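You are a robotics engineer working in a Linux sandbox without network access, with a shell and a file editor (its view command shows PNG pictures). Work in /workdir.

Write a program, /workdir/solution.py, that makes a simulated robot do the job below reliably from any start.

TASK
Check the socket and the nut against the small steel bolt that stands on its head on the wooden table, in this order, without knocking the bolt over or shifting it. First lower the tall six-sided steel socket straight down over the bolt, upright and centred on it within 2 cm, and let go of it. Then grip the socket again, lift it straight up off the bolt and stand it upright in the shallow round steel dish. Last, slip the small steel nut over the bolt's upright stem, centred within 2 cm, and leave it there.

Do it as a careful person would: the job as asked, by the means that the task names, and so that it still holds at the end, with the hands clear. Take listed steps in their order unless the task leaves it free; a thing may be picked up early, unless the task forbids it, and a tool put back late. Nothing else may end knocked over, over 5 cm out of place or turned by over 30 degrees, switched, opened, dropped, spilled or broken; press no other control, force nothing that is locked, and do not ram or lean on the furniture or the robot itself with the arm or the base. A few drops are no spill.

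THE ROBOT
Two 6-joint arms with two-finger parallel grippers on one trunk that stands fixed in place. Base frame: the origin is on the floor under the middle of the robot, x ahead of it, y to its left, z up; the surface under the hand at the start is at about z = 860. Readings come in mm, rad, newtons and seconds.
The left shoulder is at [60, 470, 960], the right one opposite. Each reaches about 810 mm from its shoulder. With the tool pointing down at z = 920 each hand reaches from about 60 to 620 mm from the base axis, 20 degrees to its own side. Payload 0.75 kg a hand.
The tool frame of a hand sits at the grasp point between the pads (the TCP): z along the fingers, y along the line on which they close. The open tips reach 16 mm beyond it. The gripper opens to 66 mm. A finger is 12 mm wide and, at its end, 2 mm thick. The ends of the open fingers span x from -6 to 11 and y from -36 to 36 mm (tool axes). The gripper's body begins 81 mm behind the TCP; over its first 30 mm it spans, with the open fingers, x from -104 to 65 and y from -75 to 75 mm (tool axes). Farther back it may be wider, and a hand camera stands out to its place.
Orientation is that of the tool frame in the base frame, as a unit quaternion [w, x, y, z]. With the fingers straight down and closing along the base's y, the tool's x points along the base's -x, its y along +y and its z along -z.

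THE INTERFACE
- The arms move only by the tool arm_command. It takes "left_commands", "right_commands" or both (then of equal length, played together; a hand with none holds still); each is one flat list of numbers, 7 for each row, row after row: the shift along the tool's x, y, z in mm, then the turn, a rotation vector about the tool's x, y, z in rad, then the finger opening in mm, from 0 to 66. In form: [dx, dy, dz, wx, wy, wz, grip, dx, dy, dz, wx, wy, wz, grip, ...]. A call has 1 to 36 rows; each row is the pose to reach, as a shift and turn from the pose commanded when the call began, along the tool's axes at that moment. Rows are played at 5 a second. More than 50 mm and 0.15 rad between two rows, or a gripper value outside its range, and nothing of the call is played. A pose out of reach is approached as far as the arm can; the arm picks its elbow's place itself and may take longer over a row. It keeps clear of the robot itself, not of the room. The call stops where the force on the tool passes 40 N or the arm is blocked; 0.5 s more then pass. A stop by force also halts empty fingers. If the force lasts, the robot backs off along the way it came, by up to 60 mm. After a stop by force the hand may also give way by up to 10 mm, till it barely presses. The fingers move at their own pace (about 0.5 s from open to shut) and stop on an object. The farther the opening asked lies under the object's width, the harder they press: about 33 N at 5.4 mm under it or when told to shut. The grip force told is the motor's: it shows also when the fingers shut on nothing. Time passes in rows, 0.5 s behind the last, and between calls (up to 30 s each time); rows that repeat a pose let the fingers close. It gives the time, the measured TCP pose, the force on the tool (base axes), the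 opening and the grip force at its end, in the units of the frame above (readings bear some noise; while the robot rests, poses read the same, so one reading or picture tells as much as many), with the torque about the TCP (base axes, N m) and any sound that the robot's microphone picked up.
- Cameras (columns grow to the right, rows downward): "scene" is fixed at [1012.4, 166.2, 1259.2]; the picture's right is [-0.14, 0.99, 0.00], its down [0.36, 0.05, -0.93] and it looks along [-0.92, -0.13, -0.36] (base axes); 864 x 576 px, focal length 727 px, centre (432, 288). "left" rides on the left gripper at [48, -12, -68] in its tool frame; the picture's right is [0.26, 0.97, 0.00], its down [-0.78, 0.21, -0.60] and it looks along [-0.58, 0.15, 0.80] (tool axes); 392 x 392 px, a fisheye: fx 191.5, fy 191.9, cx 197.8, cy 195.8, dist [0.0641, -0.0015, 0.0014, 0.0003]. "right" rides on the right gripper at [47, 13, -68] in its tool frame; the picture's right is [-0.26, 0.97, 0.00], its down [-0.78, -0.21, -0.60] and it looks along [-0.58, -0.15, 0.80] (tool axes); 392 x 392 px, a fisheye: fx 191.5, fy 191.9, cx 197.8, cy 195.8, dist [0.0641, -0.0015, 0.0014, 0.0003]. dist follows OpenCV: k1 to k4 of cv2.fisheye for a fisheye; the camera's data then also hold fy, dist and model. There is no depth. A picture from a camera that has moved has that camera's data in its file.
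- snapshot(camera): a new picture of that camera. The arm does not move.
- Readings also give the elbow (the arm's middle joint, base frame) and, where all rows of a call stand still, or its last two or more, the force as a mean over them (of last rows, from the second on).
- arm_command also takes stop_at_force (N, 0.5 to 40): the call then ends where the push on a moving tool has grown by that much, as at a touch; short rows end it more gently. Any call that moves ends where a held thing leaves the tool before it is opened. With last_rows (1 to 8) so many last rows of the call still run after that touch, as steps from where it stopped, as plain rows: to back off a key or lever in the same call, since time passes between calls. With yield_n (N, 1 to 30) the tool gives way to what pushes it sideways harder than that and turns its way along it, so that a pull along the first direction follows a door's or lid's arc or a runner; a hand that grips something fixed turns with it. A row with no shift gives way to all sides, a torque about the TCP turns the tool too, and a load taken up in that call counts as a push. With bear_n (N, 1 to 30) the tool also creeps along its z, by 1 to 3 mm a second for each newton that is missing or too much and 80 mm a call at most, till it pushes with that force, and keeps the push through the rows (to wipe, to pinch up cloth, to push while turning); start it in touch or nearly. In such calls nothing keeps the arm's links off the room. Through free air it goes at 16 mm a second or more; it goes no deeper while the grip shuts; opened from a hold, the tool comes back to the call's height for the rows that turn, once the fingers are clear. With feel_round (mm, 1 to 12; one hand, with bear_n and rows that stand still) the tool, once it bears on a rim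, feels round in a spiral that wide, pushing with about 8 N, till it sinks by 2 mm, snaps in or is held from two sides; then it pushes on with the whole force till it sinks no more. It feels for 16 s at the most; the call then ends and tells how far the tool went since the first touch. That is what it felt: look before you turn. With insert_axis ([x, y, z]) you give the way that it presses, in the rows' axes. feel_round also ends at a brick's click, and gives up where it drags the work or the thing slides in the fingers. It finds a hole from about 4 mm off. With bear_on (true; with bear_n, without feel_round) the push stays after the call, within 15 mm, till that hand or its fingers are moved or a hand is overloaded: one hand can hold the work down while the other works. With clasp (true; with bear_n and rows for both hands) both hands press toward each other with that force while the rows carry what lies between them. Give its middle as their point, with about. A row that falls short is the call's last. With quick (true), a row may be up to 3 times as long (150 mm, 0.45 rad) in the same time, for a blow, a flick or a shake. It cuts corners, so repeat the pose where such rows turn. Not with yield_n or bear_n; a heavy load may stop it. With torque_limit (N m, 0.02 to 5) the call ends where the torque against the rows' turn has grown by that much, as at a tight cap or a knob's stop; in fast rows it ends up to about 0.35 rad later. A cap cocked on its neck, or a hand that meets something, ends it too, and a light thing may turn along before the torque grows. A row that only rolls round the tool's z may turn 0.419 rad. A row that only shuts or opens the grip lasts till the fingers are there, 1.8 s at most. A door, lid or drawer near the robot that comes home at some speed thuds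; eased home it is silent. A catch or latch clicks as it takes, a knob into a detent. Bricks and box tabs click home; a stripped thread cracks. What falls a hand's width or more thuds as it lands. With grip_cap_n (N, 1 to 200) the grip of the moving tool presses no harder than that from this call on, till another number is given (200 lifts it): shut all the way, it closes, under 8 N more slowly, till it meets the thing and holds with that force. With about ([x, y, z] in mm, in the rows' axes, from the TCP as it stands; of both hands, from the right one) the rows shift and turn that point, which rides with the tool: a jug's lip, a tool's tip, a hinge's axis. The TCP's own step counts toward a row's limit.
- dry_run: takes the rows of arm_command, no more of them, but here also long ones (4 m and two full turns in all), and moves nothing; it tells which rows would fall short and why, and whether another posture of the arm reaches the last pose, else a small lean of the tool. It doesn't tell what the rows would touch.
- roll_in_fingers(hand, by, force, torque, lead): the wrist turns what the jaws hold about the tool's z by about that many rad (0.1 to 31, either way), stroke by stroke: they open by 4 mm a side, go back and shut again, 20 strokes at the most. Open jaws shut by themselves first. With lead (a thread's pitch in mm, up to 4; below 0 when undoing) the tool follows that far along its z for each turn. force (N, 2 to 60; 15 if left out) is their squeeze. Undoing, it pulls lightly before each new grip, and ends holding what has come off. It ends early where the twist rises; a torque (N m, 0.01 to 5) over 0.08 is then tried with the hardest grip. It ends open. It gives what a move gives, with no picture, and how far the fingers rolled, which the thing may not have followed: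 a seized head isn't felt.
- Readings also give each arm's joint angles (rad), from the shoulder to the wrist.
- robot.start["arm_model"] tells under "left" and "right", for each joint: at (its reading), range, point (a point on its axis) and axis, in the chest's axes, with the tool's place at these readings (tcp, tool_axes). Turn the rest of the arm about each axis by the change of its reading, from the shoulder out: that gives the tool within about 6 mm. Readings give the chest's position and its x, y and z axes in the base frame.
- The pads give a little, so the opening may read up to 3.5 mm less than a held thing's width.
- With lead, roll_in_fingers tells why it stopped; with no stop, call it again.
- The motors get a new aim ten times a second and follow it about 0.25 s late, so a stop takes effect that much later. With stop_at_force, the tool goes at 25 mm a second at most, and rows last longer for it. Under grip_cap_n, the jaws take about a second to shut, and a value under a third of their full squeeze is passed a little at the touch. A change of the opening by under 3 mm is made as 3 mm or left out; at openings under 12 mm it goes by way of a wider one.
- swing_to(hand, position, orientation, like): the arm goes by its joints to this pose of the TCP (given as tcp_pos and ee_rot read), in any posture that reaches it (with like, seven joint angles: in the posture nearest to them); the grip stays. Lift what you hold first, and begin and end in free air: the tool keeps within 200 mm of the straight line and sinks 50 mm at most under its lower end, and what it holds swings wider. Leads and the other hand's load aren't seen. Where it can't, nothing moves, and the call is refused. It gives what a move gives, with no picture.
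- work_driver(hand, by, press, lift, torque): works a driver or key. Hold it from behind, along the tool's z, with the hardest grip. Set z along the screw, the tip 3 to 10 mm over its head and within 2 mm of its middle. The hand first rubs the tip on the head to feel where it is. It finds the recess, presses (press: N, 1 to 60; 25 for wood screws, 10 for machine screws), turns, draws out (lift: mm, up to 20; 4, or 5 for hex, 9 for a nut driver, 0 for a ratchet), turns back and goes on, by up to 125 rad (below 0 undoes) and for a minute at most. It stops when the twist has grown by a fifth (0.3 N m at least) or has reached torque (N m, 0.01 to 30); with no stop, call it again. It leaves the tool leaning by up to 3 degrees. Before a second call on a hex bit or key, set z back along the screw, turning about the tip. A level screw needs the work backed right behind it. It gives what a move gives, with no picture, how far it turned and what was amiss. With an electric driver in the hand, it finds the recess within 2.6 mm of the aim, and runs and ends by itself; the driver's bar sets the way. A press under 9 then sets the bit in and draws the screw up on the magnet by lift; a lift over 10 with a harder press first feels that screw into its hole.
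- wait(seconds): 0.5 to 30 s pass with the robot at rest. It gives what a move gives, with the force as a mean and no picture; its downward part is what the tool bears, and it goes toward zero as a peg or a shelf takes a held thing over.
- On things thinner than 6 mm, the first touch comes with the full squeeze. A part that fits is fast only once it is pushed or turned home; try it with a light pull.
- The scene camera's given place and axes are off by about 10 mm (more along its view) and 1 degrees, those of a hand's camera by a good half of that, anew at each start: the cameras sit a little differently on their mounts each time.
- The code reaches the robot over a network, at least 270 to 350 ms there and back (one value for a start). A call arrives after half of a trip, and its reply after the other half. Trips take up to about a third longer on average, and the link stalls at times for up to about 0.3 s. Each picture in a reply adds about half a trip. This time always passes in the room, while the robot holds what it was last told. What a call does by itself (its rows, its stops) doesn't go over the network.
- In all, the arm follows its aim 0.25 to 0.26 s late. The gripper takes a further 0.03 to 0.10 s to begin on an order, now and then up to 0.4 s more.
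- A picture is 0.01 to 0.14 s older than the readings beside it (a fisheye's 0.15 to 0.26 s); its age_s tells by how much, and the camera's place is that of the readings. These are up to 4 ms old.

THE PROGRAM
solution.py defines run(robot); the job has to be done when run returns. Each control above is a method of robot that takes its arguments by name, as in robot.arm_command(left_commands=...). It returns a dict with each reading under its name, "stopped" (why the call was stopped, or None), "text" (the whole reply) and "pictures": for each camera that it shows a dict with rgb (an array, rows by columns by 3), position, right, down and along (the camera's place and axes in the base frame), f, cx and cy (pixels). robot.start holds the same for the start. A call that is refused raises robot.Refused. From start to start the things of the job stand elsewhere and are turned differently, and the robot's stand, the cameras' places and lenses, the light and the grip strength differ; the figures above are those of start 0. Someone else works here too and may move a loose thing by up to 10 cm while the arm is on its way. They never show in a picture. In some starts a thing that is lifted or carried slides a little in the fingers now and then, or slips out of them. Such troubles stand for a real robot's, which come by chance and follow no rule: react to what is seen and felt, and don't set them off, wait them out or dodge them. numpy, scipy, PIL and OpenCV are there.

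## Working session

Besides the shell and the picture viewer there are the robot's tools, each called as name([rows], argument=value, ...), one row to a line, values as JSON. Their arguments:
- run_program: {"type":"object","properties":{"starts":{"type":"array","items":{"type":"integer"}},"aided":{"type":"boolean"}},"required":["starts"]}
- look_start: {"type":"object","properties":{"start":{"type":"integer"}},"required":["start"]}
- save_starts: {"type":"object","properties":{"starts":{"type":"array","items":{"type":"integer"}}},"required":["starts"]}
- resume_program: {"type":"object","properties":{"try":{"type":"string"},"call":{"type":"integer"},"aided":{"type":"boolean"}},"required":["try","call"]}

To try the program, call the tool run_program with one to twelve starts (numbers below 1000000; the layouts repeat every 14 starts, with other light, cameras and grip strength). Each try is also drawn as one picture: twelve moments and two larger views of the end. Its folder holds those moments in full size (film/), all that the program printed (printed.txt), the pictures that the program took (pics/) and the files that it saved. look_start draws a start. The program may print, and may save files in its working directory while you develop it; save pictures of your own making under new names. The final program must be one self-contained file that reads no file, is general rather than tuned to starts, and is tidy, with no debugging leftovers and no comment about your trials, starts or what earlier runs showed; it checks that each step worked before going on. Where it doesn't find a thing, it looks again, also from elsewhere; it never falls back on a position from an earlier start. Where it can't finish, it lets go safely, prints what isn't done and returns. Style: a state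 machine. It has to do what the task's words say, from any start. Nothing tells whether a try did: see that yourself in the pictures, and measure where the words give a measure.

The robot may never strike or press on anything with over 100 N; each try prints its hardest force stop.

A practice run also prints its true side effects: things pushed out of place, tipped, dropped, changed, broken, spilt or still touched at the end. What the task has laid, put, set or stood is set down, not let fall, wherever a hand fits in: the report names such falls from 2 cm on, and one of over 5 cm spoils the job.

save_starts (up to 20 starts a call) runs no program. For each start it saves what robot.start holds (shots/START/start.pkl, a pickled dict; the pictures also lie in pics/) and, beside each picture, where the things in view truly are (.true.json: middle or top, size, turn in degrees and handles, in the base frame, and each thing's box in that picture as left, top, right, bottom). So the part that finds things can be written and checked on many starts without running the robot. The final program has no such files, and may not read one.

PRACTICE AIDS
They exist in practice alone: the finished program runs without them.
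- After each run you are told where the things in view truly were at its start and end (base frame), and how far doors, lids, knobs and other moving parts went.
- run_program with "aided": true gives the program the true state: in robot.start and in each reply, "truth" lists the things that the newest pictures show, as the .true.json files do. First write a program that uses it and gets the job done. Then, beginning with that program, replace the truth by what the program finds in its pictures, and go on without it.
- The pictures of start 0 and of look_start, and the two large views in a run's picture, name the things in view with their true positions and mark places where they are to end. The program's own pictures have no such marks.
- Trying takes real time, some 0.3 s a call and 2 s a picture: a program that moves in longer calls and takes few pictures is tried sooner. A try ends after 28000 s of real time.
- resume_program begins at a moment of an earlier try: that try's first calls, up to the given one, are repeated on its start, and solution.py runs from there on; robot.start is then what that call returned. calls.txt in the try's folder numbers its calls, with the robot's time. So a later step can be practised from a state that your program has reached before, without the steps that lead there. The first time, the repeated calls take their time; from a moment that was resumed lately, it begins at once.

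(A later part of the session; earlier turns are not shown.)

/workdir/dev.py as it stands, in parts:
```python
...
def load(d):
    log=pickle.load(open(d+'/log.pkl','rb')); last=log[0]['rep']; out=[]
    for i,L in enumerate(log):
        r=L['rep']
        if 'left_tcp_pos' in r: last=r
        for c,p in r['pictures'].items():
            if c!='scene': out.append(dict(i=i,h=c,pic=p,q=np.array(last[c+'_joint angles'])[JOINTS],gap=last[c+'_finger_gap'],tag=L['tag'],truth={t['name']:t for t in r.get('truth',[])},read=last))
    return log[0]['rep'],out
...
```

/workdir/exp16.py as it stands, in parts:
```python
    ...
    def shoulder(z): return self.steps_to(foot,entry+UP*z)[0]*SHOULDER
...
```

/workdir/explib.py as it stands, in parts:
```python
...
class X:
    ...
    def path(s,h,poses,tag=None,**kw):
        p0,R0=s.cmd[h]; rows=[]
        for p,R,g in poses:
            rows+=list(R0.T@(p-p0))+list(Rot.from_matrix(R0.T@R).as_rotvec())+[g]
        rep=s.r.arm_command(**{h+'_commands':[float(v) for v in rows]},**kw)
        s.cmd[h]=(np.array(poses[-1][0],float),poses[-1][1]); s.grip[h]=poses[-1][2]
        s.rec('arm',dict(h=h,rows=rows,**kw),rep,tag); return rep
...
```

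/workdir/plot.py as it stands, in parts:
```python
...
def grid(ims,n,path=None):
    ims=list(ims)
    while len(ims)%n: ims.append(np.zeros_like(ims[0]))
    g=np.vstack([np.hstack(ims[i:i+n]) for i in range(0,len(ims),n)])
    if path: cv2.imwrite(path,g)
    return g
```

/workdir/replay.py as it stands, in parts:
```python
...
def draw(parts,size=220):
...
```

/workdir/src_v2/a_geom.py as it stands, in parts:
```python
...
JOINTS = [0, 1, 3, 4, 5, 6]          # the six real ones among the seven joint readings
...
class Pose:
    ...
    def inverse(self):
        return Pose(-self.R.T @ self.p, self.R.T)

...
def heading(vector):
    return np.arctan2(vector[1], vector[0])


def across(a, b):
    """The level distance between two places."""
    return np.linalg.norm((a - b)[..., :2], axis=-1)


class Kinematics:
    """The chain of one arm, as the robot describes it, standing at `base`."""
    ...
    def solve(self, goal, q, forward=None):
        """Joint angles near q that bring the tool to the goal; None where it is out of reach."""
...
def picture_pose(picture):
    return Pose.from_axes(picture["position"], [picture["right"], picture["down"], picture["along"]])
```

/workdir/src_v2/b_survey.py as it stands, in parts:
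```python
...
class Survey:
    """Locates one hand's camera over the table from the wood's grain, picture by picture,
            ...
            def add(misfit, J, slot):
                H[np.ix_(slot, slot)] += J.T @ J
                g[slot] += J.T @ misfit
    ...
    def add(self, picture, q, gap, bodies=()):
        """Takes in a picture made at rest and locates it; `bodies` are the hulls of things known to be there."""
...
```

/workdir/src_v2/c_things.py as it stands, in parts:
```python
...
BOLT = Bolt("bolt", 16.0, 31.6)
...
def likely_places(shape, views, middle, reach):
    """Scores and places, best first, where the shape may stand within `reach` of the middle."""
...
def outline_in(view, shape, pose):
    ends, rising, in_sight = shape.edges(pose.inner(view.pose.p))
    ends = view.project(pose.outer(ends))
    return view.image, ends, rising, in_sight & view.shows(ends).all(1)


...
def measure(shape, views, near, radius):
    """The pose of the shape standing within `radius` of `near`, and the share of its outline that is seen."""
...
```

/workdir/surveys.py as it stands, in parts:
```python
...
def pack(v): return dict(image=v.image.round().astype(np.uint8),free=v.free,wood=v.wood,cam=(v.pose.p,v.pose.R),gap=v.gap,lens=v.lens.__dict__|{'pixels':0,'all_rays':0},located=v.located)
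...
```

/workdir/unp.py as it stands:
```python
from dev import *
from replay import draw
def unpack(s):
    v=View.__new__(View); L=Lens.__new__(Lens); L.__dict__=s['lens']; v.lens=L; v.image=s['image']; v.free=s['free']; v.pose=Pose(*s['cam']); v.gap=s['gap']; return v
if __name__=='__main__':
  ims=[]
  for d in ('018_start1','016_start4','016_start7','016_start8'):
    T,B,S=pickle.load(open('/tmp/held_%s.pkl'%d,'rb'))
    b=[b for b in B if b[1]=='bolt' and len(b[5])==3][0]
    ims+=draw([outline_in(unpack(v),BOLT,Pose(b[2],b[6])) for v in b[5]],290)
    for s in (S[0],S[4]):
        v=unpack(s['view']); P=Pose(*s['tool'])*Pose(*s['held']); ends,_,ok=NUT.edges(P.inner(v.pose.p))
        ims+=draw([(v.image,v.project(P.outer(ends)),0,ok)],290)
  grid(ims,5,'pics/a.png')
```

View /workdir/runs/037_start146/film.png

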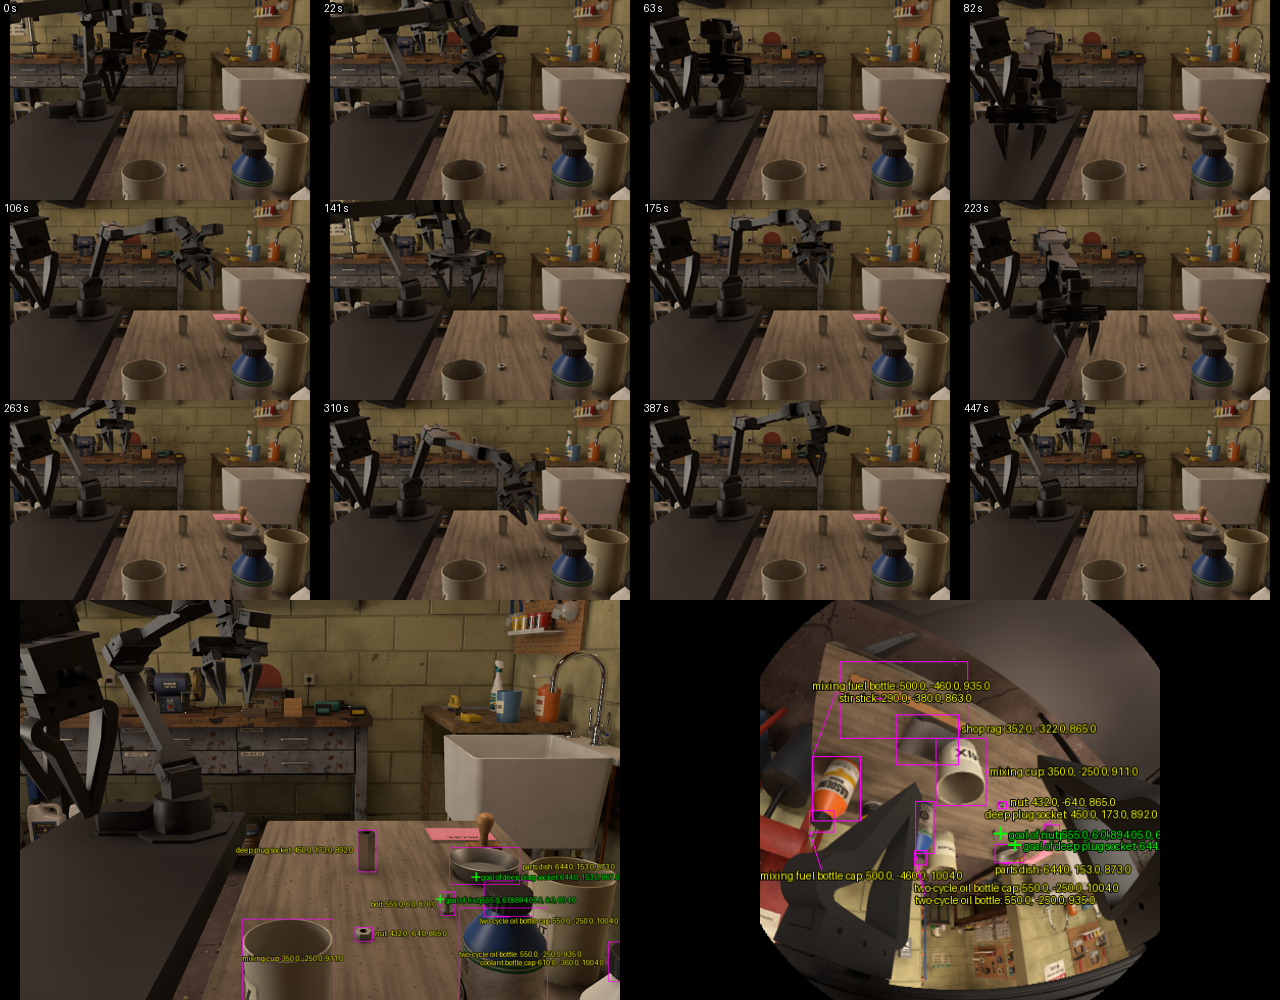

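```bash
cd /workdir; ls runs/037_start146/pics | head -200 | tr '\n' ' '; cat runs/037_start146/pics/$(ls runs/037_start146/pics | grep json | sed -n 8p); cat t_views.py vw.py t_show2.py t_evid.py plot.py
```

```text
000_left.json 000_left.png 000_right.json 000_right.png 000_scene.json 000_scene.png 004_right.json 004_right.png 006_right.json 006_right.png 009_right.json 009_right.png 011_right.json 011_right.png 014_right.json 014_right.png 016_right.json 016_right.png 019_left.json 019_left.png 021_left.json 021_left.png 024_left.json 024_left.png 026_left.json 026_left.png 029_left.json 029_left.png 031_left.json 031_left.png 035_left.json 035_left.png 038_left.json 038_left.png 040_left.json 040_left.png 043_left.json 043_left.png 053_left.json 053_left.png 058_left.json 058_left.png 063_left.json 063_left.png 068_left.json 068_left.png 077_right.json 077_right.png 079_right.json 079_right.png 082_right.json 082_right.png 084_right.json 084_right.png 086_right.json 086_right.png 089_right.json 089_right.png 092_left.json 092_left.png 095_left.json 095_left.png 097_left.json 097_left.png 099_left.json 099_left.png 102_left.json 102_left.png 104_left.json 104_left.png 108_left.json 108_left.png 110_left.json 110_left.png 113_left.json 113_left.png 117_left.json 117_left.png 123_left.json 123_left.png 125_left.json 125_left.png 127_left.json 127_left.png 129_left.json 129_left.png 138_right.json 138_right.png 140_right.json 140_right.png 142_right.json 142_right.png 145_right.json 145_right.png 147_right.json 147_right.png 149_right.json 149_right.png 153_left.json 153_left.png 155_left.json 155_left.png 157_left.json 157_left.png 159_left.json 159_left.png 162_left.json 162_left.png 164_left.json 164_left.png 167_left.json 167_left.png 170_left.json 170_left.png 172_left.json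 172_left.png 175_left.json 175_left.png 181_left.json 181_left.png 183_left.json 183_left.png 185_left.json 185_left.png 187_left.json 187_left.png 195_right.json 195_right.png 198_right.json 198_right.png 200_right.json 200_right.png 202_right.json 202_right.png 204_right.json 204_right.png 206_right.json 206_right.png 210_left.json 210_left.png 212_left.json 212_left.png 214_left.json 214_left.png 216_left.json 216_left.png 218_left.json 218_left.png 221_left.json 221_left.png 224_left.json 224_left.png 226_left.json 226_left.png 228_left.json 228_left.png 232_left.json 232_left.png 237_left.json 237_left.png 239_left.json 239_left.png 241_left.json 241_left.png 244_left.json 244_left.png {"position": [329.1, -72.3, 1111.8], "right": [-0.1062, 0.9878, 0.1141], "down": [0.511, -0.0442, 0.8585], "along": [0.853, 0.1494, -0.5001], "f": 191.5, "cx": 197.8, "cy": 195.8, "fy": 191.9, "dist": [0.0641, -0.0015, 0.0014, 0.0003], "model": "fisheye", "age_s": 0.182}"""python t_views.py runs/NNN_startS -> /tmp/views_NNN_startS.pkl: every located view with tag, truth and places"""
from replay import *
def pack(v): return dict(image=v.image.round().astype(np.uint8),free=v.free,wood=v.wood,cam=(v.pose.p,v.pose.R),gap=v.gap,lens=v.lens.__dict__|{'pixels':0,'all_rays':0},located=v.located)
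for d in sys.argv[1:]:
    os.chdir('/workdir'); G=program(d+'/solution.py'); out=[]
    look=G['Hand'].look
    def hook(self,*a,**k):
        v=look(self,*a,**k); r=self.robot
        out.append(dict(i=len(r.log)-1,hand=self.hand,tag=r.tag,view=pack(v),truth=dict(r.known),places={s.name:(p.p.copy(),p.R) for s,p in self.places.items()},
            tool=(self.tool().p,self.tool().R),load=self.load and self.load.name,held=self.load and (self.held.p,self.held.R))); return v
    G['Hand'].look=hook; G['print']=lambda *a,**k:0
    r=Replay(d); os.chdir('/tmp')
    try: G['Job'](G['Recorder'](r)).run()
    except End: pass
    pickle.dump(out,open('/tmp/views_%s.pkl'%d[5:],'wb')); print(d,len(out))
from surveys import *
def views(d):
    V=pickle.load(open(f'/tmp/views_{d}.pkl','rb'))
    for e in V: e['v']=unpack2(e['view']); e['v'].free=np.pad(e['v'].free[4:-4,4:-4],4)
    return V
note=lambda *a:0
"""python t_show2.py run SHAPE k k k ..."""
from vw import *
from replay import draw,grid
d,form,*ks=sys.argv[1:]; V=views(d); S=globals()[form]; out=[]
for k in map(int,ks):
    P=[e['places'][S.name] for e in V[k+1:]+V[:k+1][::-1] if S.name in e['places']][0]; p=P[0].copy()
    pose,met=measure(S,[V[k]['v']],p,3.0); t=V[k]['truth'][{'socket':'deep plug socket'}.get(S.name,S.name)]
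    ty=[t[q] for q in('yaw','turn','turned') if q in t][0]
    print(k,V[k]['tag'],(pose.p-p).round(2),round(met,2),'yaw err',round((np.degrees(heading(pose.R[:,0]))-ty+30)%60-30,1))
    o=outline_in(V[k]['v'],S,pose); out+=draw([o[:3]+(o[3]*False,),o],260)
grid(out,6,'pics/a.png')
import re,glob,ast,numpy as np,sys,collections
T=collections.defaultdict(list); F=collections.defaultdict(list); C=collections.defaultdict(list)
key={'socket':'deep','bolt':'bolt','nut':'nut','dish':'part'}
arr=lambda s:np.array(s.split(),float)
for f in sorted(sum([glob.glob('runs/%s_*/notes.txt'%r) for r in sys.argv[1:]],[])):
    L=open(f).read().split('\n'); run=f.split('/')[1].replace('_start','/')
    for i,l in enumerate(L):
        if l.startswith('=='): state=l.split()[1]
        if not l.startswith(('spot','confirm')): continue
        nxt=[m for m in L[i:] if m.startswith('==')]
        if not nxt: continue
        truth={k:c for k,c,t in ast.literal_eval(nxt[0][nxt[0].index('['):])}
        b=re.findall(r'\[([^\]]*)\]',l)
        if l.startswith('spot'):
            name=l[5:l.index('[')].strip(); k=key[name.split()[-1] if 'fallen' in name else name.split()[0]]
            ev,d=arr(b[2]),arr(b[3]); ok=np.linalg.norm(arr(b[0])[:2]-truth[k][:2])<32
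            if not len(ev): continue
            (T if ok else F)[name].append((ev.max(),run))
            for e,x in zip(ev,d):
                if x>20: F[name].append((e,run))
        else:
            name=l.split()[1]; met=float(l.split(']')[2].split()[0]); clue=max([0,*arr(b[2])]); n=l.split()[2]
            C[name,state].append((round(met+clue/2,2),met,clue,run))
for k in T: print(k,'TRUE',len(T[k]),sorted(T[k])[:9],'\n     FALSE',len(F[k]),sorted(F[k])[::-1][:6])
for k in C: print(k,len(C[k]),sorted(C[k])[:9])
import numpy as np, cv2
COL=[(200,0,0),(0,130,0),(0,0,220),(160,0,160),(0,150,150),(150,150,0),(0,0,0),(120,120,120)]
def panel(series,w=750,h=300,title='',dots=True,lines=True):
    im=np.full((h,w,3),255,np.uint8)
    xs=np.concatenate([np.ravel(s[0]) for s in series]); ys=np.concatenate([np.ravel(s[1]) for s in series])
    x0,x1,y0,y1=np.nanmin(xs),np.nanmax(xs),np.nanmin(ys),np.nanmax(ys)
    if y1-y0<1e-9:y1=y0+1
    X=lambda x:(50+(np.asarray(x)-x0)/(x1-x0)*(w-60)); Y=lambda y:(h-22-(np.asarray(y)-y0)/(y1-y0)*(h-42))
    def ticks(a,b):
        st=10**np.floor(np.log10((b-a)/4)); st*= 1 if (b-a)/st<10 else 2 if (b-a)/st<20 else 5
        return np.arange(np.ceil(a/st)*st,b,st)
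    for t in ticks(x0,x1):
        cv2.line(im,(int(X(t)),15),(int(X(t)),h-20),(228,228,228)); cv2.putText(im,f'{t:.4g}',(int(X(t))-10,h-6),0,.35,(0,0,0))
    for t in ticks(y0,y1):
        cv2.line(im,(50,int(Y(t))),(w,int(Y(t))),(228,228,228)); cv2.putText(im,f'{round(t,9):.4g}',(2,int(Y(t))+3),0,.35,(0,0,0))
    for k,s in enumerate(series):
        ok=np.isfinite(s[1])
        P=np.column_stack([X(s[0]),Y(s[1])])[ok].round().astype(np.int32)
        if lines: cv2.polylines(im,[P],False,COL[k%8],1,cv2.LINE_AA)
        if dots:
            for p in P: cv2.circle(im,tuple(map(int,p)),2 if not lines else 1,COL[k%8],-1)
    cv2.putText(im,title,(55,12),0,.45,(0,0,0)); return im
def grid(ims,n,path=None):
    ims=list(ims)
    while len(ims)%n: ims.append(np.zeros_like(ims[0]))
    g=np.vstack([np.hstack(ims[i:i+n]) for i in range(0,len(ims),n)])
    if path: cv2.imwrite(path,g)
    return g
```

```bash
cd /workdir && cat surveys.py dev.py t_find.py; ls cache; python - <<'EOF'
import cv2,glob,json,numpy as np
from plot import grid
fs=[f for f in sorted(glob.glob('runs/037_start146/pics/*.png')) if 'scene' not in f and '/000' not in f]
ims=[]
for f in fs:
    j=json.load(open(f[:-3]+'json')); print(f.split('/')[-1],np.round(j['position']),np.round(j['along'],2))
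for f in fs[:20]:
    im=cv2.imread(f)[::-1,::-1].copy(); cv2.putText(im,f.split('/')[-1],(5,15),0,.5,(0,255,0)); ims.append(im)
grid(ims,5,'pics/a.png')
EOF
```

```text
"""caches the survey views of a run: python surveys.py runs/NNN_startS ..."""
from unp import *
def pack(v): return dict(image=v.image.round().astype(np.uint8),free=v.free,wood=v.wood,cam=(v.pose.p,v.pose.R),gap=v.gap,lens=v.lens.__dict__|{'pixels':0,'all_rays':0},located=v.located)
def unpack2(s):
    v=unpack(s); v.image=s['image'].astype(np.float32); v.wood=s['wood']; v.located=s['located']; v.grey=np.log(v.image.mean(2)+8)
    L=v.lens; L.pixels=np.dstack(np.meshgrid(np.arange(392),np.arange(392))).astype(float); L.all_rays=L.rays(L.pixels).astype(np.float32); return v
def get(f):
    D=pickle.load(open(f,'rb')); return {h:[unpack2(s) for s in D[h]] for h in ('left','right')},D['truth']
if __name__=='__main__':
  os.makedirs('cache',exist_ok=True)
  for d in sys.argv[1:]:
    start,pics=load(d); D={'truth':{t['name']:t for t in start.get('truth',[])}}
    for h in ('left','right'):
        kin=Kinematics(start,h); S=Survey(kin,start['pictures'][h]); vs=[]
        for p in [p for p in pics if p['h']==h and p['tag']=='survey'][:5]:
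            r=p['read']; w,x,y,z=r[h+'_ee_rot']; q=kin.fuse(Pose(r[h+'_tcp_pos'],Rotation.from_quat([x,y,z,w]).as_matrix()),p['q'],0.0008)
            vs.append(S.add(p['pic'],q,p['gap'])); D['truth'].update(p['truth'])
        D[h]=[pack(v) for v in vs]
    pickle.dump(D,open('cache/%s.pkl'%d.split('start')[1],'wb'))
import pickle,glob,time,sys,os
import numpy as np,cv2
from plot import grid,panel
def note(*a): pass
for f in sorted(glob.glob('/workdir/src/[a-d]_*.py')): exec(compile(open(f).read(),f,'exec'))
def load(d):
    log=pickle.load(open(d+'/log.pkl','rb')); last=log[0]['rep']; out=[]
    for i,L in enumerate(log):
        r=L['rep']
        if 'left_tcp_pos' in r: last=r
        for c,p in r['pictures'].items():
            if c!='scene': out.append(dict(i=i,h=c,pic=p,q=np.array(last[c+'_joint angles'])[JOINTS],gap=last[c+'_finger_gap'],tag=L['tag'],truth={t['name']:t for t in r.get('truth',[])},read=last))
    return log[0]['rep'],out
np.set_printoptions(precision=2,suppress=True,linewidth=170)
from surveys import *
N={SOCKET:'deep plug socket',NUT:'nut',BOLT:'bolt',DISH:'parts dish'}
for n in sys.argv[1:]:
    V,T=get(f'cache/{n}.pkl')
    for h in ('left','right'):
        out=[]
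        for sh in N:
            P,sc=likely_places(sh,V[h],np.array([450.,60 if h=='left' else -60,860]),270,6)
            d=across(P,np.array(T[N[sh]]['centre'])); met=np.array([measure(sh,V[h],p,0)[1] for p in P]); ok=d<30
            k=np.argmax(ok) if ok.any() else None
            out.append('%s %s %s|%.2f %.2f'%(sh.name[:3],k,'%.2f %.2f'%(sc[k],met[k]) if ok.any() else '-- --    ',sc[~ok].max(),met[~ok].max()))
        print(n,h[0],'   '.join(out))
1.pkl
10.pkl
2.pkl
3.pkl
4.pkl
5.pkl
7.pkl
8.pkl
9.pkl
g_029_start14.pkl
g_029_start18.pkl
g_029_start23.pkl
g_030_start16.pkl
g_030_start17.pkl
g_030_start19.pkl
g_030_start21.pkl
g_030_start26.pkl
j_030_start21.pkl
j_031_start19.pkl
j_031_start22.pkl
j_031_start27.pkl
004_right.png [ 145. -369. 1189.] [ 0.63  0.43 -0.65]
006_right.png [ 224. -216. 1152.] [ 0.69  0.1  -0.71]
009_right.png [ 238. -120. 1127.] [ 0.72  0.17 -0.67]
011_right.png [ 243.  -49. 1120.] [ 0.75  0.26 -0.61]
014_right.png [ 329.  -72. 1112.] [ 0.85  0.15 -0.5 ]
016_right.png [ 377. -154. 1118.] [ 0.73 -0.05 -0.69]
019_left.png [ 146.  368. 1189.] [ 0.63 -0.42 -0.65]
021_left.png [ 225.  207. 1157.] [ 0.7  -0.1  -0.71]
024_left.png [ 225.  127. 1138.] [ 0.68 -0.2  -0.71]
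026_left.png [ 230.   55. 1130.] [ 0.72 -0.27 -0.64]
029_left.png [ 316.   74. 1120.] [ 0.83 -0.17 -0.53]
031_left.png [ 365.  154. 1131.] [ 0.7   0.01 -0.71]
035_left.png [ 173.  -74. 1000.] [ 0.28 -0.92 -0.27]
038_left.png [135. -84. 999.] [ 0.28 -0.93 -0.25]
040_left.png [177. -89. 969.] [ 0.28 -0.93 -0.23]
043_left.png [ 136. -100.  966.] [ 0.28 -0.93 -0.21]
053_left.png [ 471.  120. 1011.] [ 0.77 -0.54 -0.36]
058_left.png [ 443.   84. 1009.] [ 0.77 -0.53 -0.34]
063_left.png [ 452.  138. 1081.] [ 0.77 -0.54 -0.33]
068_left.png [452.  74. 977.] [ 0.78 -0.54 -0.31]
077_right.png [ 149. -363. 1183.] [ 0.66  0.39 -0.64]
079_right.png [ 276. -208. 1146.] [ 0.64  0.35 -0.69]
082_right.png [ 281. -122. 1126.] [ 0.59  0.43 -0.69]
084_right.png [ 286.  -57. 1114.] [ 0.62  0.58 -0.53]
086_right.png [ 371.  -82. 1104.] [ 0.76  0.51 -0.4 ]
089_right.png [ 406. -167. 1109.] [ 0.74  0.3  -0.6 ]
092_left.png [ 175.  372. 1192.] [ 0.6  -0.42 -0.68]
095_left.png [ 299.  217. 1155.] [ 0.58 -0.38 -0.72]
097_left.png [ 302.  134. 1135.] [ 0.53 -0.45 -0.72]
099_left.png [ 297.   85. 1122.] [ 0.57 -0.6  -0.56]
102_left.png [ 377.  109. 1110.] [ 0.72 -0.55 -0.43]
104_left.png [ 402.  192. 1126.] [ 0.71 -0.35 -0.61]
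108_left.png [ 472.  121. 1010.] [ 0.76 -0.53 -0.37]
110_left.png [ 442.   84. 1006.] [ 0.77 -0.53 -0.35]
113_left.png [ 452.  138. 1080.] [ 0.77 -0.54 -0.34]
117_left.png [451.  75. 977.] [ 0.78 -0.54 -0.31]
123_left.png [ 277.  -36. 1002.] [ 0.45 -0.84 -0.29]
125_left.png [ 238.  -56. 1001.] [ 0.46 -0.85 -0.27]
127_left.png [283. -52. 971.] [ 0.46 -0.85 -0.25]
129_left.png [242. -70. 968.] [ 0.46 -0.86 -0.23]
138_right.png [ 151. -363. 1184.] [ 0.66  0.39 -0.64]
140_right.png [ 327. -204. 1146.] [ 0.44  0.56 -0.7 ]
142_right.png [ 323. -129. 1125.] [ 0.37  0.63 -0.68]
145_right.png [ 336.  -71. 1106.] [ 0.35  0.83 -0.44]
147_right.png [ 400. -117. 1104.] [ 0.48  0.77 -0.42]
149_right.png [ 441. -188. 1100.] [ 0.58  0.65 -0.5 ]
153_left.png [ 175.  372. 1189.] [ 0.59 -0.41 -0.69]
155_left.png [ 354.  219. 1153.] [ 0.37 -0.59 -0.72]
157_left.png [ 341.  160. 1135.] [ 0.31 -0.64 -0.7 ]
159_left.png [ 347.  103. 1112.] [ 0.29 -0.84 -0.47]
162_left.png [ 404.  150. 1111.] [ 0.42 -0.8  -0.43]
164_left.png [ 438.  216. 1116.] [ 0.53 -0.68 -0.51]
167_left.png [ 470.  119. 1010.] [ 0.77 -0.53 -0.36]
170_left.png [ 442.   83. 1008.] [ 0.77 -0.54 -0.34]
172_left.png [ 452.  136. 1081.] [ 0.77 -0.54 -0.33]
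175_left.png [450.  73. 975.] [ 0.78 -0.54 -0.32]
181_left.png [ 325.  -11. 1003.] [ 0.54 -0.79 -0.29]
183_left.png [ 292.  -37. 1002.] [ 0.54 -0.8  -0.27]
185_left.png [331. -23. 971.] [ 0.54 -0.8  -0.26]
187_left.png [298. -44. 973.] [ 0.54 -0.8  -0.26]
195_right.png [ 152. -363. 1182.] [ 0.66  0.38 -0.65]
198_right.png [ 235. -203. 1144.] [ 0.73  0.07 -0.68]
200_right.png [ 237. -120. 1126.] [ 0.71  0.18 -0.68]
202_right.png [ 242.  -50. 1121.] [ 0.75  0.26 -0.62]
204_right.png [ 331.  -72. 1112.] [ 0.86  0.15 -0.49]
206_right.png [ 378. -155. 1119.] [ 0.72 -0.05 -0.69]
210_left.png [ 175.  372. 1192.] [ 0.6  -0.42 -0.69]
212_left.png [ 256.  210. 1154.] [ 0.69 -0.1  -0.72]
214_left.png [ 255.  131. 1137.] [ 0.67 -0.2  -0.71]
216_left.png [ 255.   70. 1130.] [ 0.71 -0.28 -0.64]
218_left.png [ 335.   90. 1119.] [ 0.83 -0.18 -0.53]
221_left.png [ 377.  173. 1138.] [ 0.71 -0.01 -0.71]
224_left.png [ 473.  121. 1009.] [ 0.77 -0.53 -0.36]
226_left.png [ 442.   88. 1005.] [ 0.77 -0.53 -0.36]
228_left.png [ 447.  144. 1092.] [ 0.77 -0.53 -0.35]
232_left.png [452.  77. 979.] [ 0.78 -0.54 -0.32]
237_left.png [176. -76. 998.] [ 0.29 -0.92 -0.27]
239_left.png [136. -85. 995.] [ 0.28 -0.93 -0.25]
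241_left.png [180. -89. 967.] [ 0.29 -0.93 -0.23]
244_left.png [137. -95. 962.] [ 0.29 -0.93 -0.24]
```

save_starts(starts=[146])

```text
shots/146: start.pkl, pics/000_scene.true.json, pics/000_right.true.json, pics/000_left.true.json
```

View /workdir/pics/a.png

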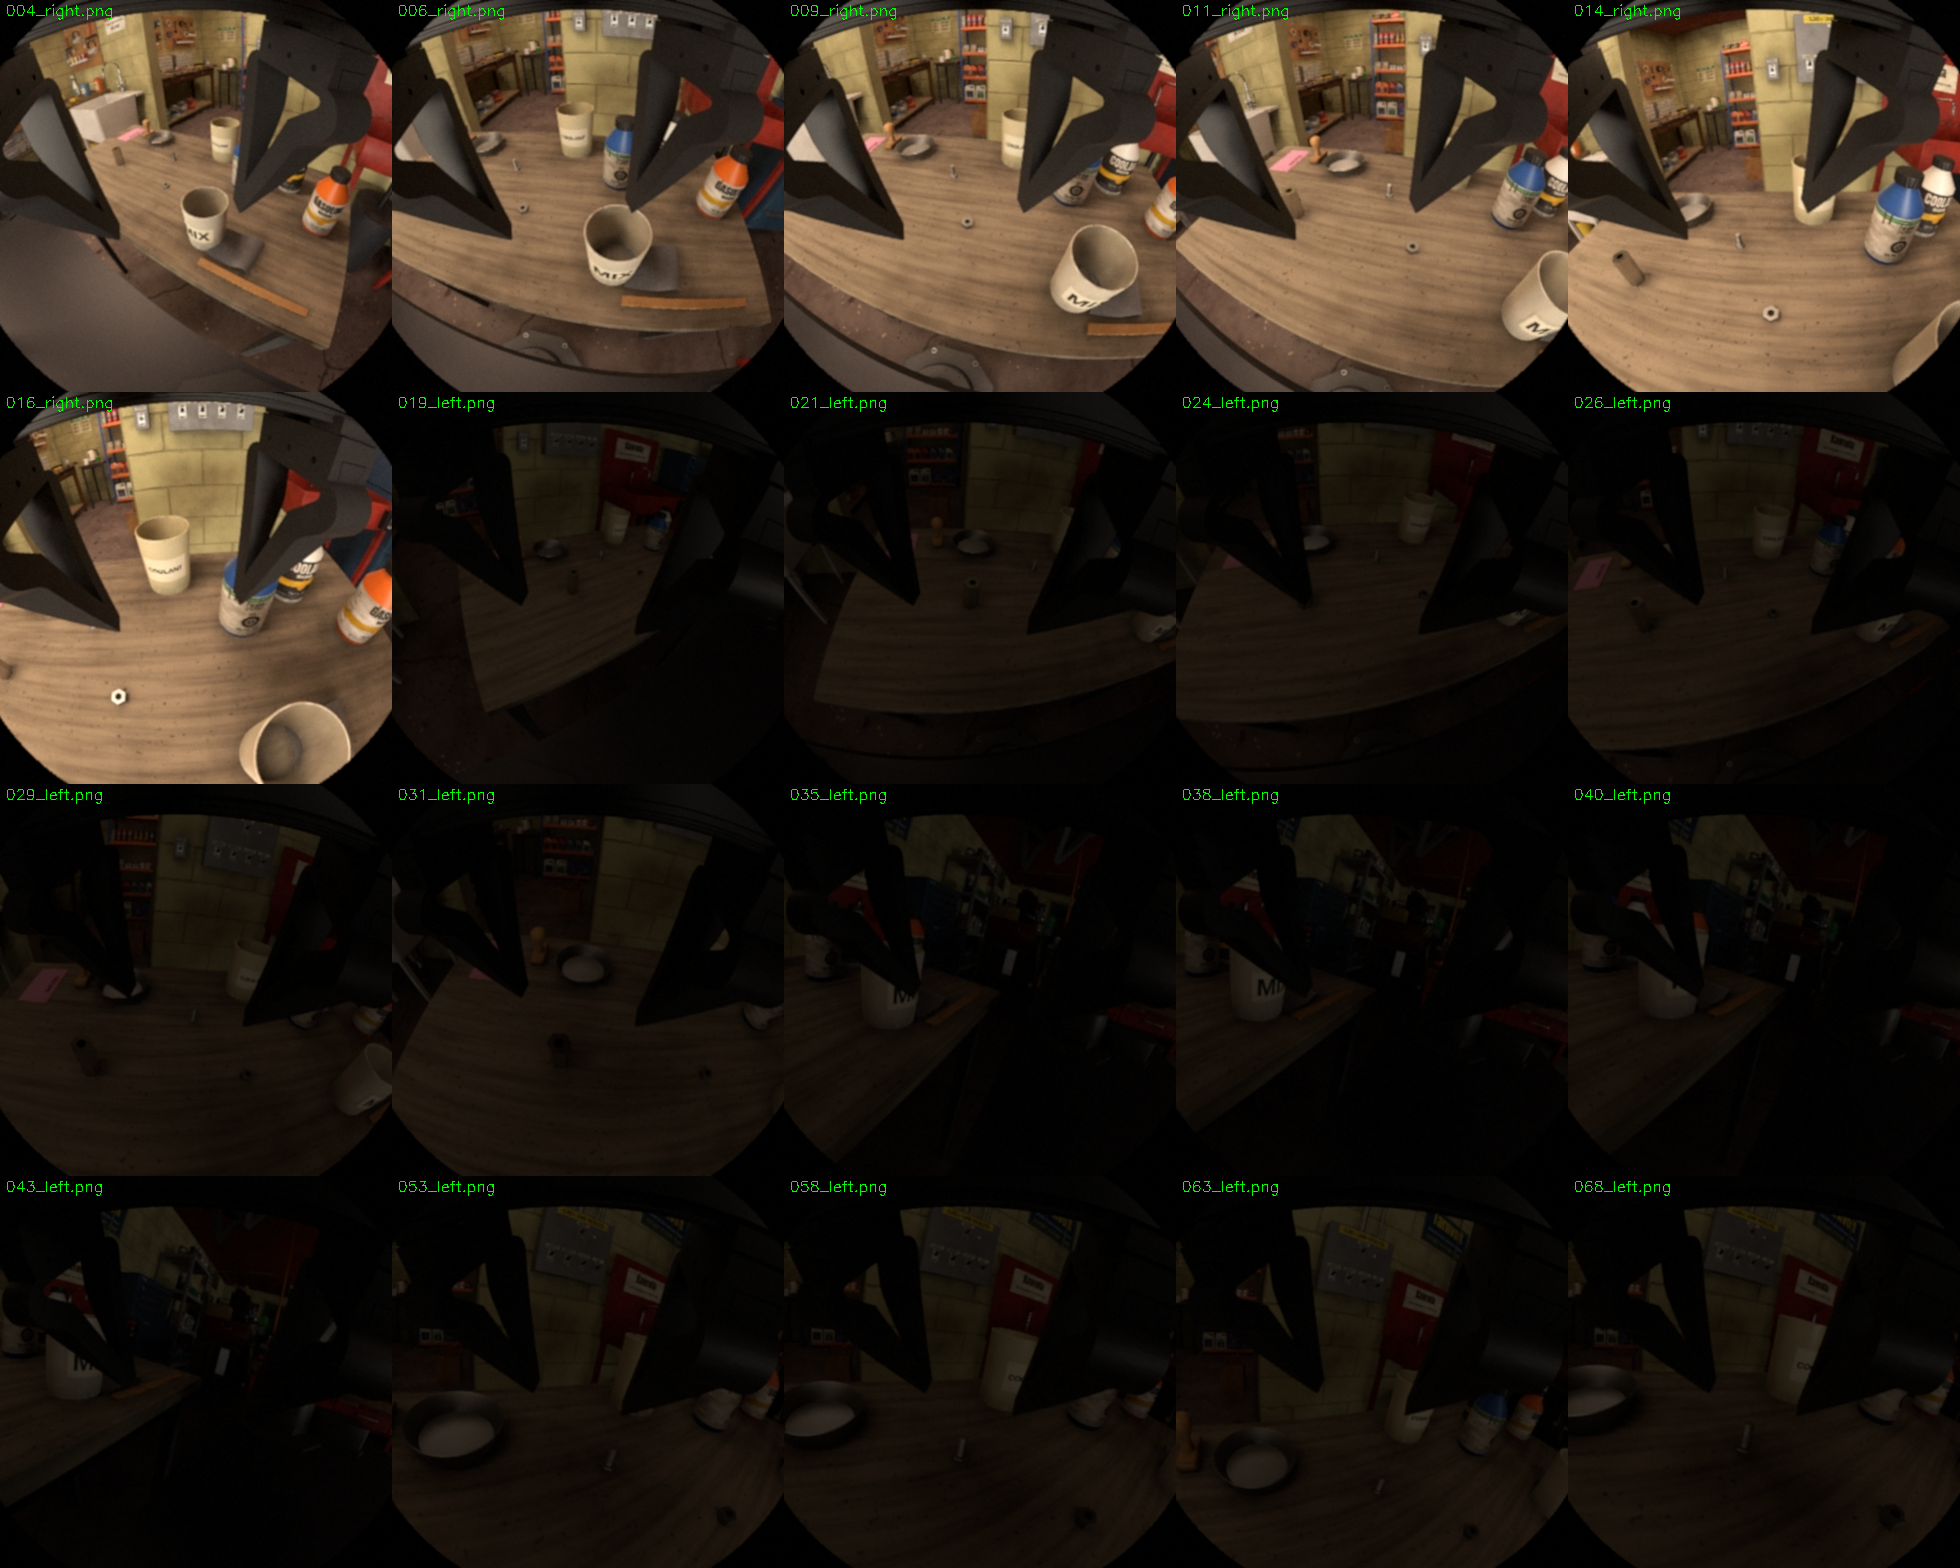

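```bash
cd /workdir && cat > repics.py <<'EOF'
"""rebuild(run_dir, start): the hands' located views from a run's saved pictures alone (no log needed)"""
from surveys import *
import json
def rebuild(d,n,upto=9999,hands=('left','right')):
    start=pickle.load(open(f'shots/{n}/start.pkl','rb')); out={}
    for h in hands:
        kin=Kinematics(start,h); kin0=Kinematics(start,h); S=Survey(kin,start['pictures'][h]); q=np.array(start[h+'_joint angles'])[JOINTS]
        for f in sorted(glob.glob(f'{d}/pics/*_{h}.png'))[1:]:
            k=int(f.split('/')[-1].split('_')[0])
            if k>upto: break
            p=json.load(open(f[:-3]+'json')); p['rgb']=cv2.imread(f)[...,::-1].copy()
            tool=picture_pose(p)*S.given_mount.inverse(); side=np.sign(kin.shoulder[1])
            q=kin0.solve(tool,[-side*heading(tool.p-kin.shoulder),0.5,1.5,0,0.9,0])
            out[k]=S.add(p,q,66.0 if k<33 else 50.0); out[k].hand=h
        out[h]=S
    return out
EOF
cat > /tmp/t1.py <<'EOF'
import sys; sys.path.insert(0,'/workdir')
from repics import *
from replay import draw
V=rebuild('runs/037_start146',146,232,('left',))
pickle.dump({k:pack(v) for k,v in V.items() if type(k)==int},open('cache/p_146.pkl','wb'))
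print([(k,v.located) for k,v in V.items() if type(k)==int], V['left'].seen_mount is not None)
out=[]
for ks in ((53,58),(63,68),(108,110),(113,117),(167,170),(172,175),(224,226),(228,232)):
    vs=[V[k] for k in ks]
    for clue,place in likely_places(BOLT,vs,np.array([555,6,860.]),130.)[:3]:
        pose,met=measure(BOLT,vs,place,4.5); ev=(2*met+np.clip(clue,met-.3,1))/3+.08
        print(ks,'clue %.2f'%clue,place[:2],pose.p[:2],'met %.2f ev %.2f yaw %.1f'%(met,ev,np.degrees(heading(pose.R[:,0]))%60))
        if across(place,np.array([555,6,0.]))<30 and ks[0]<100:
            for v in vs: o=outline_in(v,BOLT,pose); out+=draw([o[:3]+(o[3]*False,),o],300)
grid(out,4,'pics/b.png')
EOF
python /tmp/t1.py
```

```text
[(19, False), (21, False), (24, False), (26, False), (29, False), (31, False), (35, False), (38, False), (40, False), (43, False), (53, False), (58, False), (63, False), (68, False), (92, False), (95, False), (97, False), (99, False), (102, False), (104, False), (108, False), (110, False), (113, False), (117, False), (123, False), (125, False), (127, False), (129, False), (153, False), (155, False), (157, False), (159, False), (162, False), (164, False), (167, False), (170, False), (172, False), (175, False), (181, False), (183, False), (185, False), (187, False), (210, False), (212, False), (214, False), (216, False), (218, False), (221, False), (224, False), (226, False), (228, False), (232, False)] True
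(53, 58) clue 0.38 [560.76   8.76] [561.35   5.25] met 0.20 ev 0.34 yaw 24.4
(53, 58) clue 0.16 [444.76 -37.24] [448.82 -36.63] met 0.15 ev 0.23 yaw 30.3
(53, 58) clue 0.15 [643.76 108.76] [642.58 114.04] met 0.20 ev 0.27 yaw 41.3
(63, 68) clue 0.22 [447.76 -37.24] [447.86 -39.4 ] met 0.13 ev 0.24 yaw 27.2
(63, 68) clue 0.17 [ 619.76 -125.24] [ 623.79 -120.53] met 0.15 ev 0.24 yaw 12.2
(63, 68) clue 0.13 [561.76   4.76] [564.2    7.93] met 0.22 ev 0.27 yaw 29.1
(108, 110) clue 0.32 [558.76   8.76] [561.55  11.25] met 0.28 ev 0.37 yaw 33.2
(108, 110) clue 0.18 [447.76 -37.24] [448.49 -36.18] met 0.13 ev 0.23 yaw 3.7
(108, 110) clue 0.15 [693.76 -95.24] [697.44 -98.05] met 0.19 ev 0.25 yaw 11.8
(113, 117) clue 0.20 [446.76 -37.24] [447.05 -38.12] met 0.13 ev 0.23 yaw 32.0
(113, 117) clue 0.15 [ 621.76 -128.24] [ 623.56 -134.47] met 0.22 ev 0.28 yaw 46.2
(113, 117) clue 0.14 [561.76   8.76] [564.94   8.08] met 0.30 ev 0.32 yaw 49.5
(167, 170) clue 0.36 [561.76   8.76] [561.79  11.  ] met 0.33 ev 0.42 yaw 14.7
(167, 170) clue 0.17 [447.76 -38.24] [445.92 -33.81] met 0.13 ev 0.22 yaw 54.4
(167, 170) clue 0.13 [643.76 108.76] [641.93 114.58] met 0.20 ev 0.26 yaw 33.8
(172, 175) clue 0.20 [447.76 -37.24] [449.42 -39.14] met 0.12 ev 0.22 yaw 41.7
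(172, 175) clue 0.16 [ 623.76 -132.24] [ 624.73 -137.99] met 0.26 ev 0.31 yaw 31.8
(172, 175) clue 0.15 [565.76  12.76] [562.21  11.  ] met 0.28 ev 0.32 yaw 39.7
(224, 226) clue 0.32 [560.76   8.76] [562.09  11.15] met 0.38 ev 0.44 yaw 15.0
(224, 226) clue 0.22 [447.76 -37.24] [443.99 -38.02] met 0.14 ev 0.24 yaw 2.3
(224, 226) clue 0.14 [642.76 108.76] [640.05 114.53] met 0.19 ev 0.25 yaw 59.6
(228, 232) clue 0.22 [447.76 -37.24] [447.76 -38.68] met 0.15 ev 0.25 yaw 28.6
(228, 232) clue 0.18 [ 621.76 -127.24] [ 618.2  -122.87] met 0.22 ev 0.29 yaw 44.3
(228, 232) clue 0.10 [567.76  12.76] [564.97   8.51] met 0.26 ev 0.29 yaw 53.9
```

save_starts(starts=[200,201,202,203,204,205,206,207,208,209,210,211,212,213,214,215,216,217,218,219])

```text
shots/200: start.pkl, pics/000_scene.true.json, pics/000_right.true.json, pics/000_left.true.json
shots/201: start.pkl, pics/000_scene.true.json, pics/000_right.true.json, pics/000_left.true.json
shots/202: start.pkl, pics/000_scene.true.json, pics/000_right.true.json, pics/000_left.true.json
shots/203: start.pkl, pics/000_scene.true.json, pics/000_right.true.json, pics/000_left.true.json
shots/204: start.pkl, pics/000_scene.true.json, pics/000_right.true.json, pics/000_left.true.json
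shots/205: start.pkl, pics/000_scene.true.json, pics/000_right.true.json, pics/000_left.true.json
shots/206: start.pkl, pics/000_scene.true.json, pics/000_right.true.json, pics/000_left.true.json
shots/207: start.pkl, pics/000_scene.true.json, pics/000_right.true.json, pics/000_left.true.json
shots/208: start.pkl, pics/000_scene.true.json, pics/000_right.true.json, pics/000_left.true.json
shots/209: start.pkl, pics/000_scene.true.json, pics/000_right.true.json, pics/000_left.true.json
shots/210: start.pkl, pics/000_scene.true.json, pics/000_right.true.json, pics/000_left.true.json
shots/211: start.pkl, pics/000_scene.true.json, pics/000_right.true.json, pics/000_left.true.json
shots/212: start.pkl, pics/000_scene.true.json, pics/000_right.true.json, pics/000_left.true.json
shots/213: start.pkl, pics/000_scene.true.json, pics/000_right.true.json, pics/000_left.true.json
shots/214: start.pkl, pics/000_scene.true.json, pics/000_right.true.json, pics/000_left.true.json
shots/215: start.pkl, pics/000_scene.true.json, pics/000_right.true.json, pics/000_left.true.json
shots/216: start.pkl, pics/000_scene.true.json, pics/000_right.true.json, pics/000_left.true.json
shots/217: start.pkl, pics/000_scene.true.json, pics/000_right.true.json, pics/000_left.true.json
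shots/218: start.pkl, pics/000_scene.true.json, pics/000_right.true.json, pics/000_left.true.json
shots/219: start.pkl, pics/000_scene.true.json, pics/000_right.true.json, pics/000_left.true.json
```

save_starts(starts=[220,221,222,223,224,225,226,227,228,229,230,231,232,233,234,235,236,237,238,239])

```text
shots/220: start.pkl, pics/000_scene.true.json, pics/000_right.true.json, pics/000_left.true.json
shots/221: start.pkl, pics/000_scene.true.json, pics/000_right.true.json, pics/000_left.true.json
shots/222: start.pkl, pics/000_scene.true.json, pics/000_right.true.json, pics/000_left.true.json
shots/223: start.pkl, pics/000_scene.true.json, pics/000_right.true.json, pics/000_left.true.json
shots/224: start.pkl, pics/000_scene.true.json, pics/000_right.true.json, pics/000_left.true.json
shots/225: start.pkl, pics/000_scene.true.json, pics/000_right.true.json, pics/000_left.true.json
shots/226: start.pkl, pics/000_scene.true.json, pics/000_right.true.json, pics/000_left.true.json
shots/227: start.pkl, pics/000_scene.true.json, pics/000_right.true.json, pics/000_left.true.json
shots/228: start.pkl, pics/000_scene.true.json, pics/000_right.true.json, pics/000_left.true.json
shots/229: start.pkl, pics/000_scene.true.json, pics/000_right.true.json, pics/000_left.true.json
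shots/230: start.pkl, pics/000_scene.true.json, pics/000_right.true.json, pics/000_left.true.json
shots/231: start.pkl, pics/000_scene.true.json, pics/000_right.true.json, pics/000_left.true.json
shots/232: start.pkl, pics/000_scene.true.json, pics/000_right.true.json, pics/000_left.true.json
shots/233: start.pkl, pics/000_scene.true.json, pics/000_right.true.json, pics/000_left.true.json
shots/234: start.pkl, pics/000_scene.true.json, pics/000_right.true.json, pics/000_left.true.json
shots/235: start.pkl, pics/000_scene.true.json, pics/000_right.true.json, pics/000_left.true.json
shots/236: start.pkl, pics/000_scene.true.json, pics/000_right.true.json, pics/000_left.true.json
shots/237: start.pkl, pics/000_scene.true.json, pics/000_right.true.json, pics/000_left.true.json
shots/238: start.pkl, pics/000_scene.true.json, pics/000_right.true.json, pics/000_left.true.json
shots/239: start.pkl, pics/000_scene.true.json, pics/000_right.true.json, pics/000_left.true.json
```

save_starts(starts=[240,241,242,243,244,245,246,247,248,249,250,251,252,253,254,255,256,257,258,259])

```text
shots/240: start.pkl, pics/000_scene.true.json, pics/000_right.true.json, pics/000_left.true.json
shots/241: start.pkl, pics/000_scene.true.json, pics/000_right.true.json, pics/000_left.true.json
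shots/242: start.pkl, pics/000_scene.true.json, pics/000_right.true.json, pics/000_left.true.json
shots/243: start.pkl, pics/000_scene.true.json, pics/000_right.true.json, pics/000_left.true.json
shots/244: start.pkl, pics/000_scene.true.json, pics/000_right.true.json, pics/000_left.true.json
shots/245: start.pkl, pics/000_scene.true.json, pics/000_right.true.json, pics/000_left.true.json
shots/246: start.pkl, pics/000_scene.true.json, pics/000_right.true.json, pics/000_left.true.json
shots/247: start.pkl, pics/000_scene.true.json, pics/000_right.true.json, pics/000_left.true.json
shots/248: start.pkl, pics/000_scene.true.json, pics/000_right.true.json, pics/000_left.true.json
shots/249: start.pkl, pics/000_scene.true.json, pics/000_right.true.json, pics/000_left.true.json
shots/250: start.pkl, pics/000_scene.true.json, pics/000_right.true.json, pics/000_left.true.json
shots/251: start.pkl, pics/000_scene.true.json, pics/000_right.true.json, pics/000_left.true.json
shots/252: start.pkl, pics/000_scene.true.json, pics/000_right.true.json, pics/000_left.true.json
shots/253: start.pkl, pics/000_scene.true.json, pics/000_right.true.json, pics/000_left.true.json
shots/254: start.pkl, pics/000_scene.true.json, pics/000_right.true.json, pics/000_left.true.json
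shots/255: start.pkl, pics/000_scene.true.json, pics/000_right.true.json, pics/000_left.true.json
shots/256: start.pkl, pics/000_scene.true.json, pics/000_right.true.json, pics/000_left.true.json
shots/257: start.pkl, pics/000_scene.true.json, pics/000_right.true.json, pics/000_left.true.json
shots/258: start.pkl, pics/000_scene.true.json, pics/000_right.true.json, pics/000_left.true.json
shots/259: start.pkl, pics/000_scene.true.json, pics/000_right.true.json, pics/000_left.true.json
```

```bash
cd /workdir; ls shots | sort -n | tr '\n' ' '; df -h /workdir | tail -1; ls runs/*/log.pkl | tr '\n' ' '
```

```text
0 1 2 3 4 5 6 7 8 9 10 11 12 13 14 15 16 17 18 19 132 146 200 201 202 203 204 205 206 207 208 209 210 211 212 213 214 215 216 217 218 219 220 221 222 223 224 225 226 227 228 229 230 231 232 233 234 235 236 237 238 239 240 241 242 243 244 245 246 247 248 249 250 251 252 253 254 255 256 257 258 259 /dev/vda        252G  3.7G   78G   5% /
runs/002_start0/log.pkl runs/003_start0/log.pkl runs/004_start0/log.pkl runs/005_start0/log.pkl runs/006_start0/log.pkl runs/006_start2/log.pkl runs/006_start7/log.pkl runs/007_start0/log.pkl runs/008_start0/log.pkl runs/009_start0/log.pkl runs/010_start1/log.pkl runs/010_start3/log.pkl runs/010_start4/log.pkl runs/011_start0/log.pkl runs/012_start0/log.pkl runs/012_start1/log.pkl runs/012_start2/log.pkl runs/013_start0/log.pkl runs/013_start1/log.pkl runs/014_start1/log.pkl runs/014_start2/log.pkl runs/014_start3/log.pkl runs/015_start1/log.pkl runs/015_start2/log.pkl runs/015_start3/log.pkl runs/015_start4/log.pkl runs/015_start5/log.pkl runs/016_start1/log.pkl runs/016_start4/log.pkl runs/016_start7/log.pkl runs/016_start8/log.pkl runs/018_start1/log.pkl runs/018_start7/log.pkl runs/019_start1/log.pkl runs/019_start10/log.pkl runs/019_start9/log.pkl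 runs/020_start1/log.pkl runs/020_start10/log.pkl runs/020_start9/log.pkl runs/021_start1/log.pkl runs/021_start10/log.pkl runs/021_start9/log.pkl runs/022_start1/log.pkl runs/022_start10/log.pkl runs/022_start9/log.pkl runs/024_start11/log.pkl runs/024_start13/log.pkl runs/024_start3/log.pkl runs/024_start4/log.pkl runs/024_start5/log.pkl runs/025_start12/log.pkl runs/025_start13/log.pkl runs/025_start8/log.pkl runs/029_start14/log.pkl runs/030_start22/log.pkl runs/030_start25/log.pkl runs/030_start26/log.pkl runs/031_start25/log.pkl runs/031_start29/log.pkl runs/031_start30/log.pkl runs/033_start118/log.pkl runs/033_start35/log.pkl runs/033_start37/log.pkl runs/033_start39/log.pkl 
```

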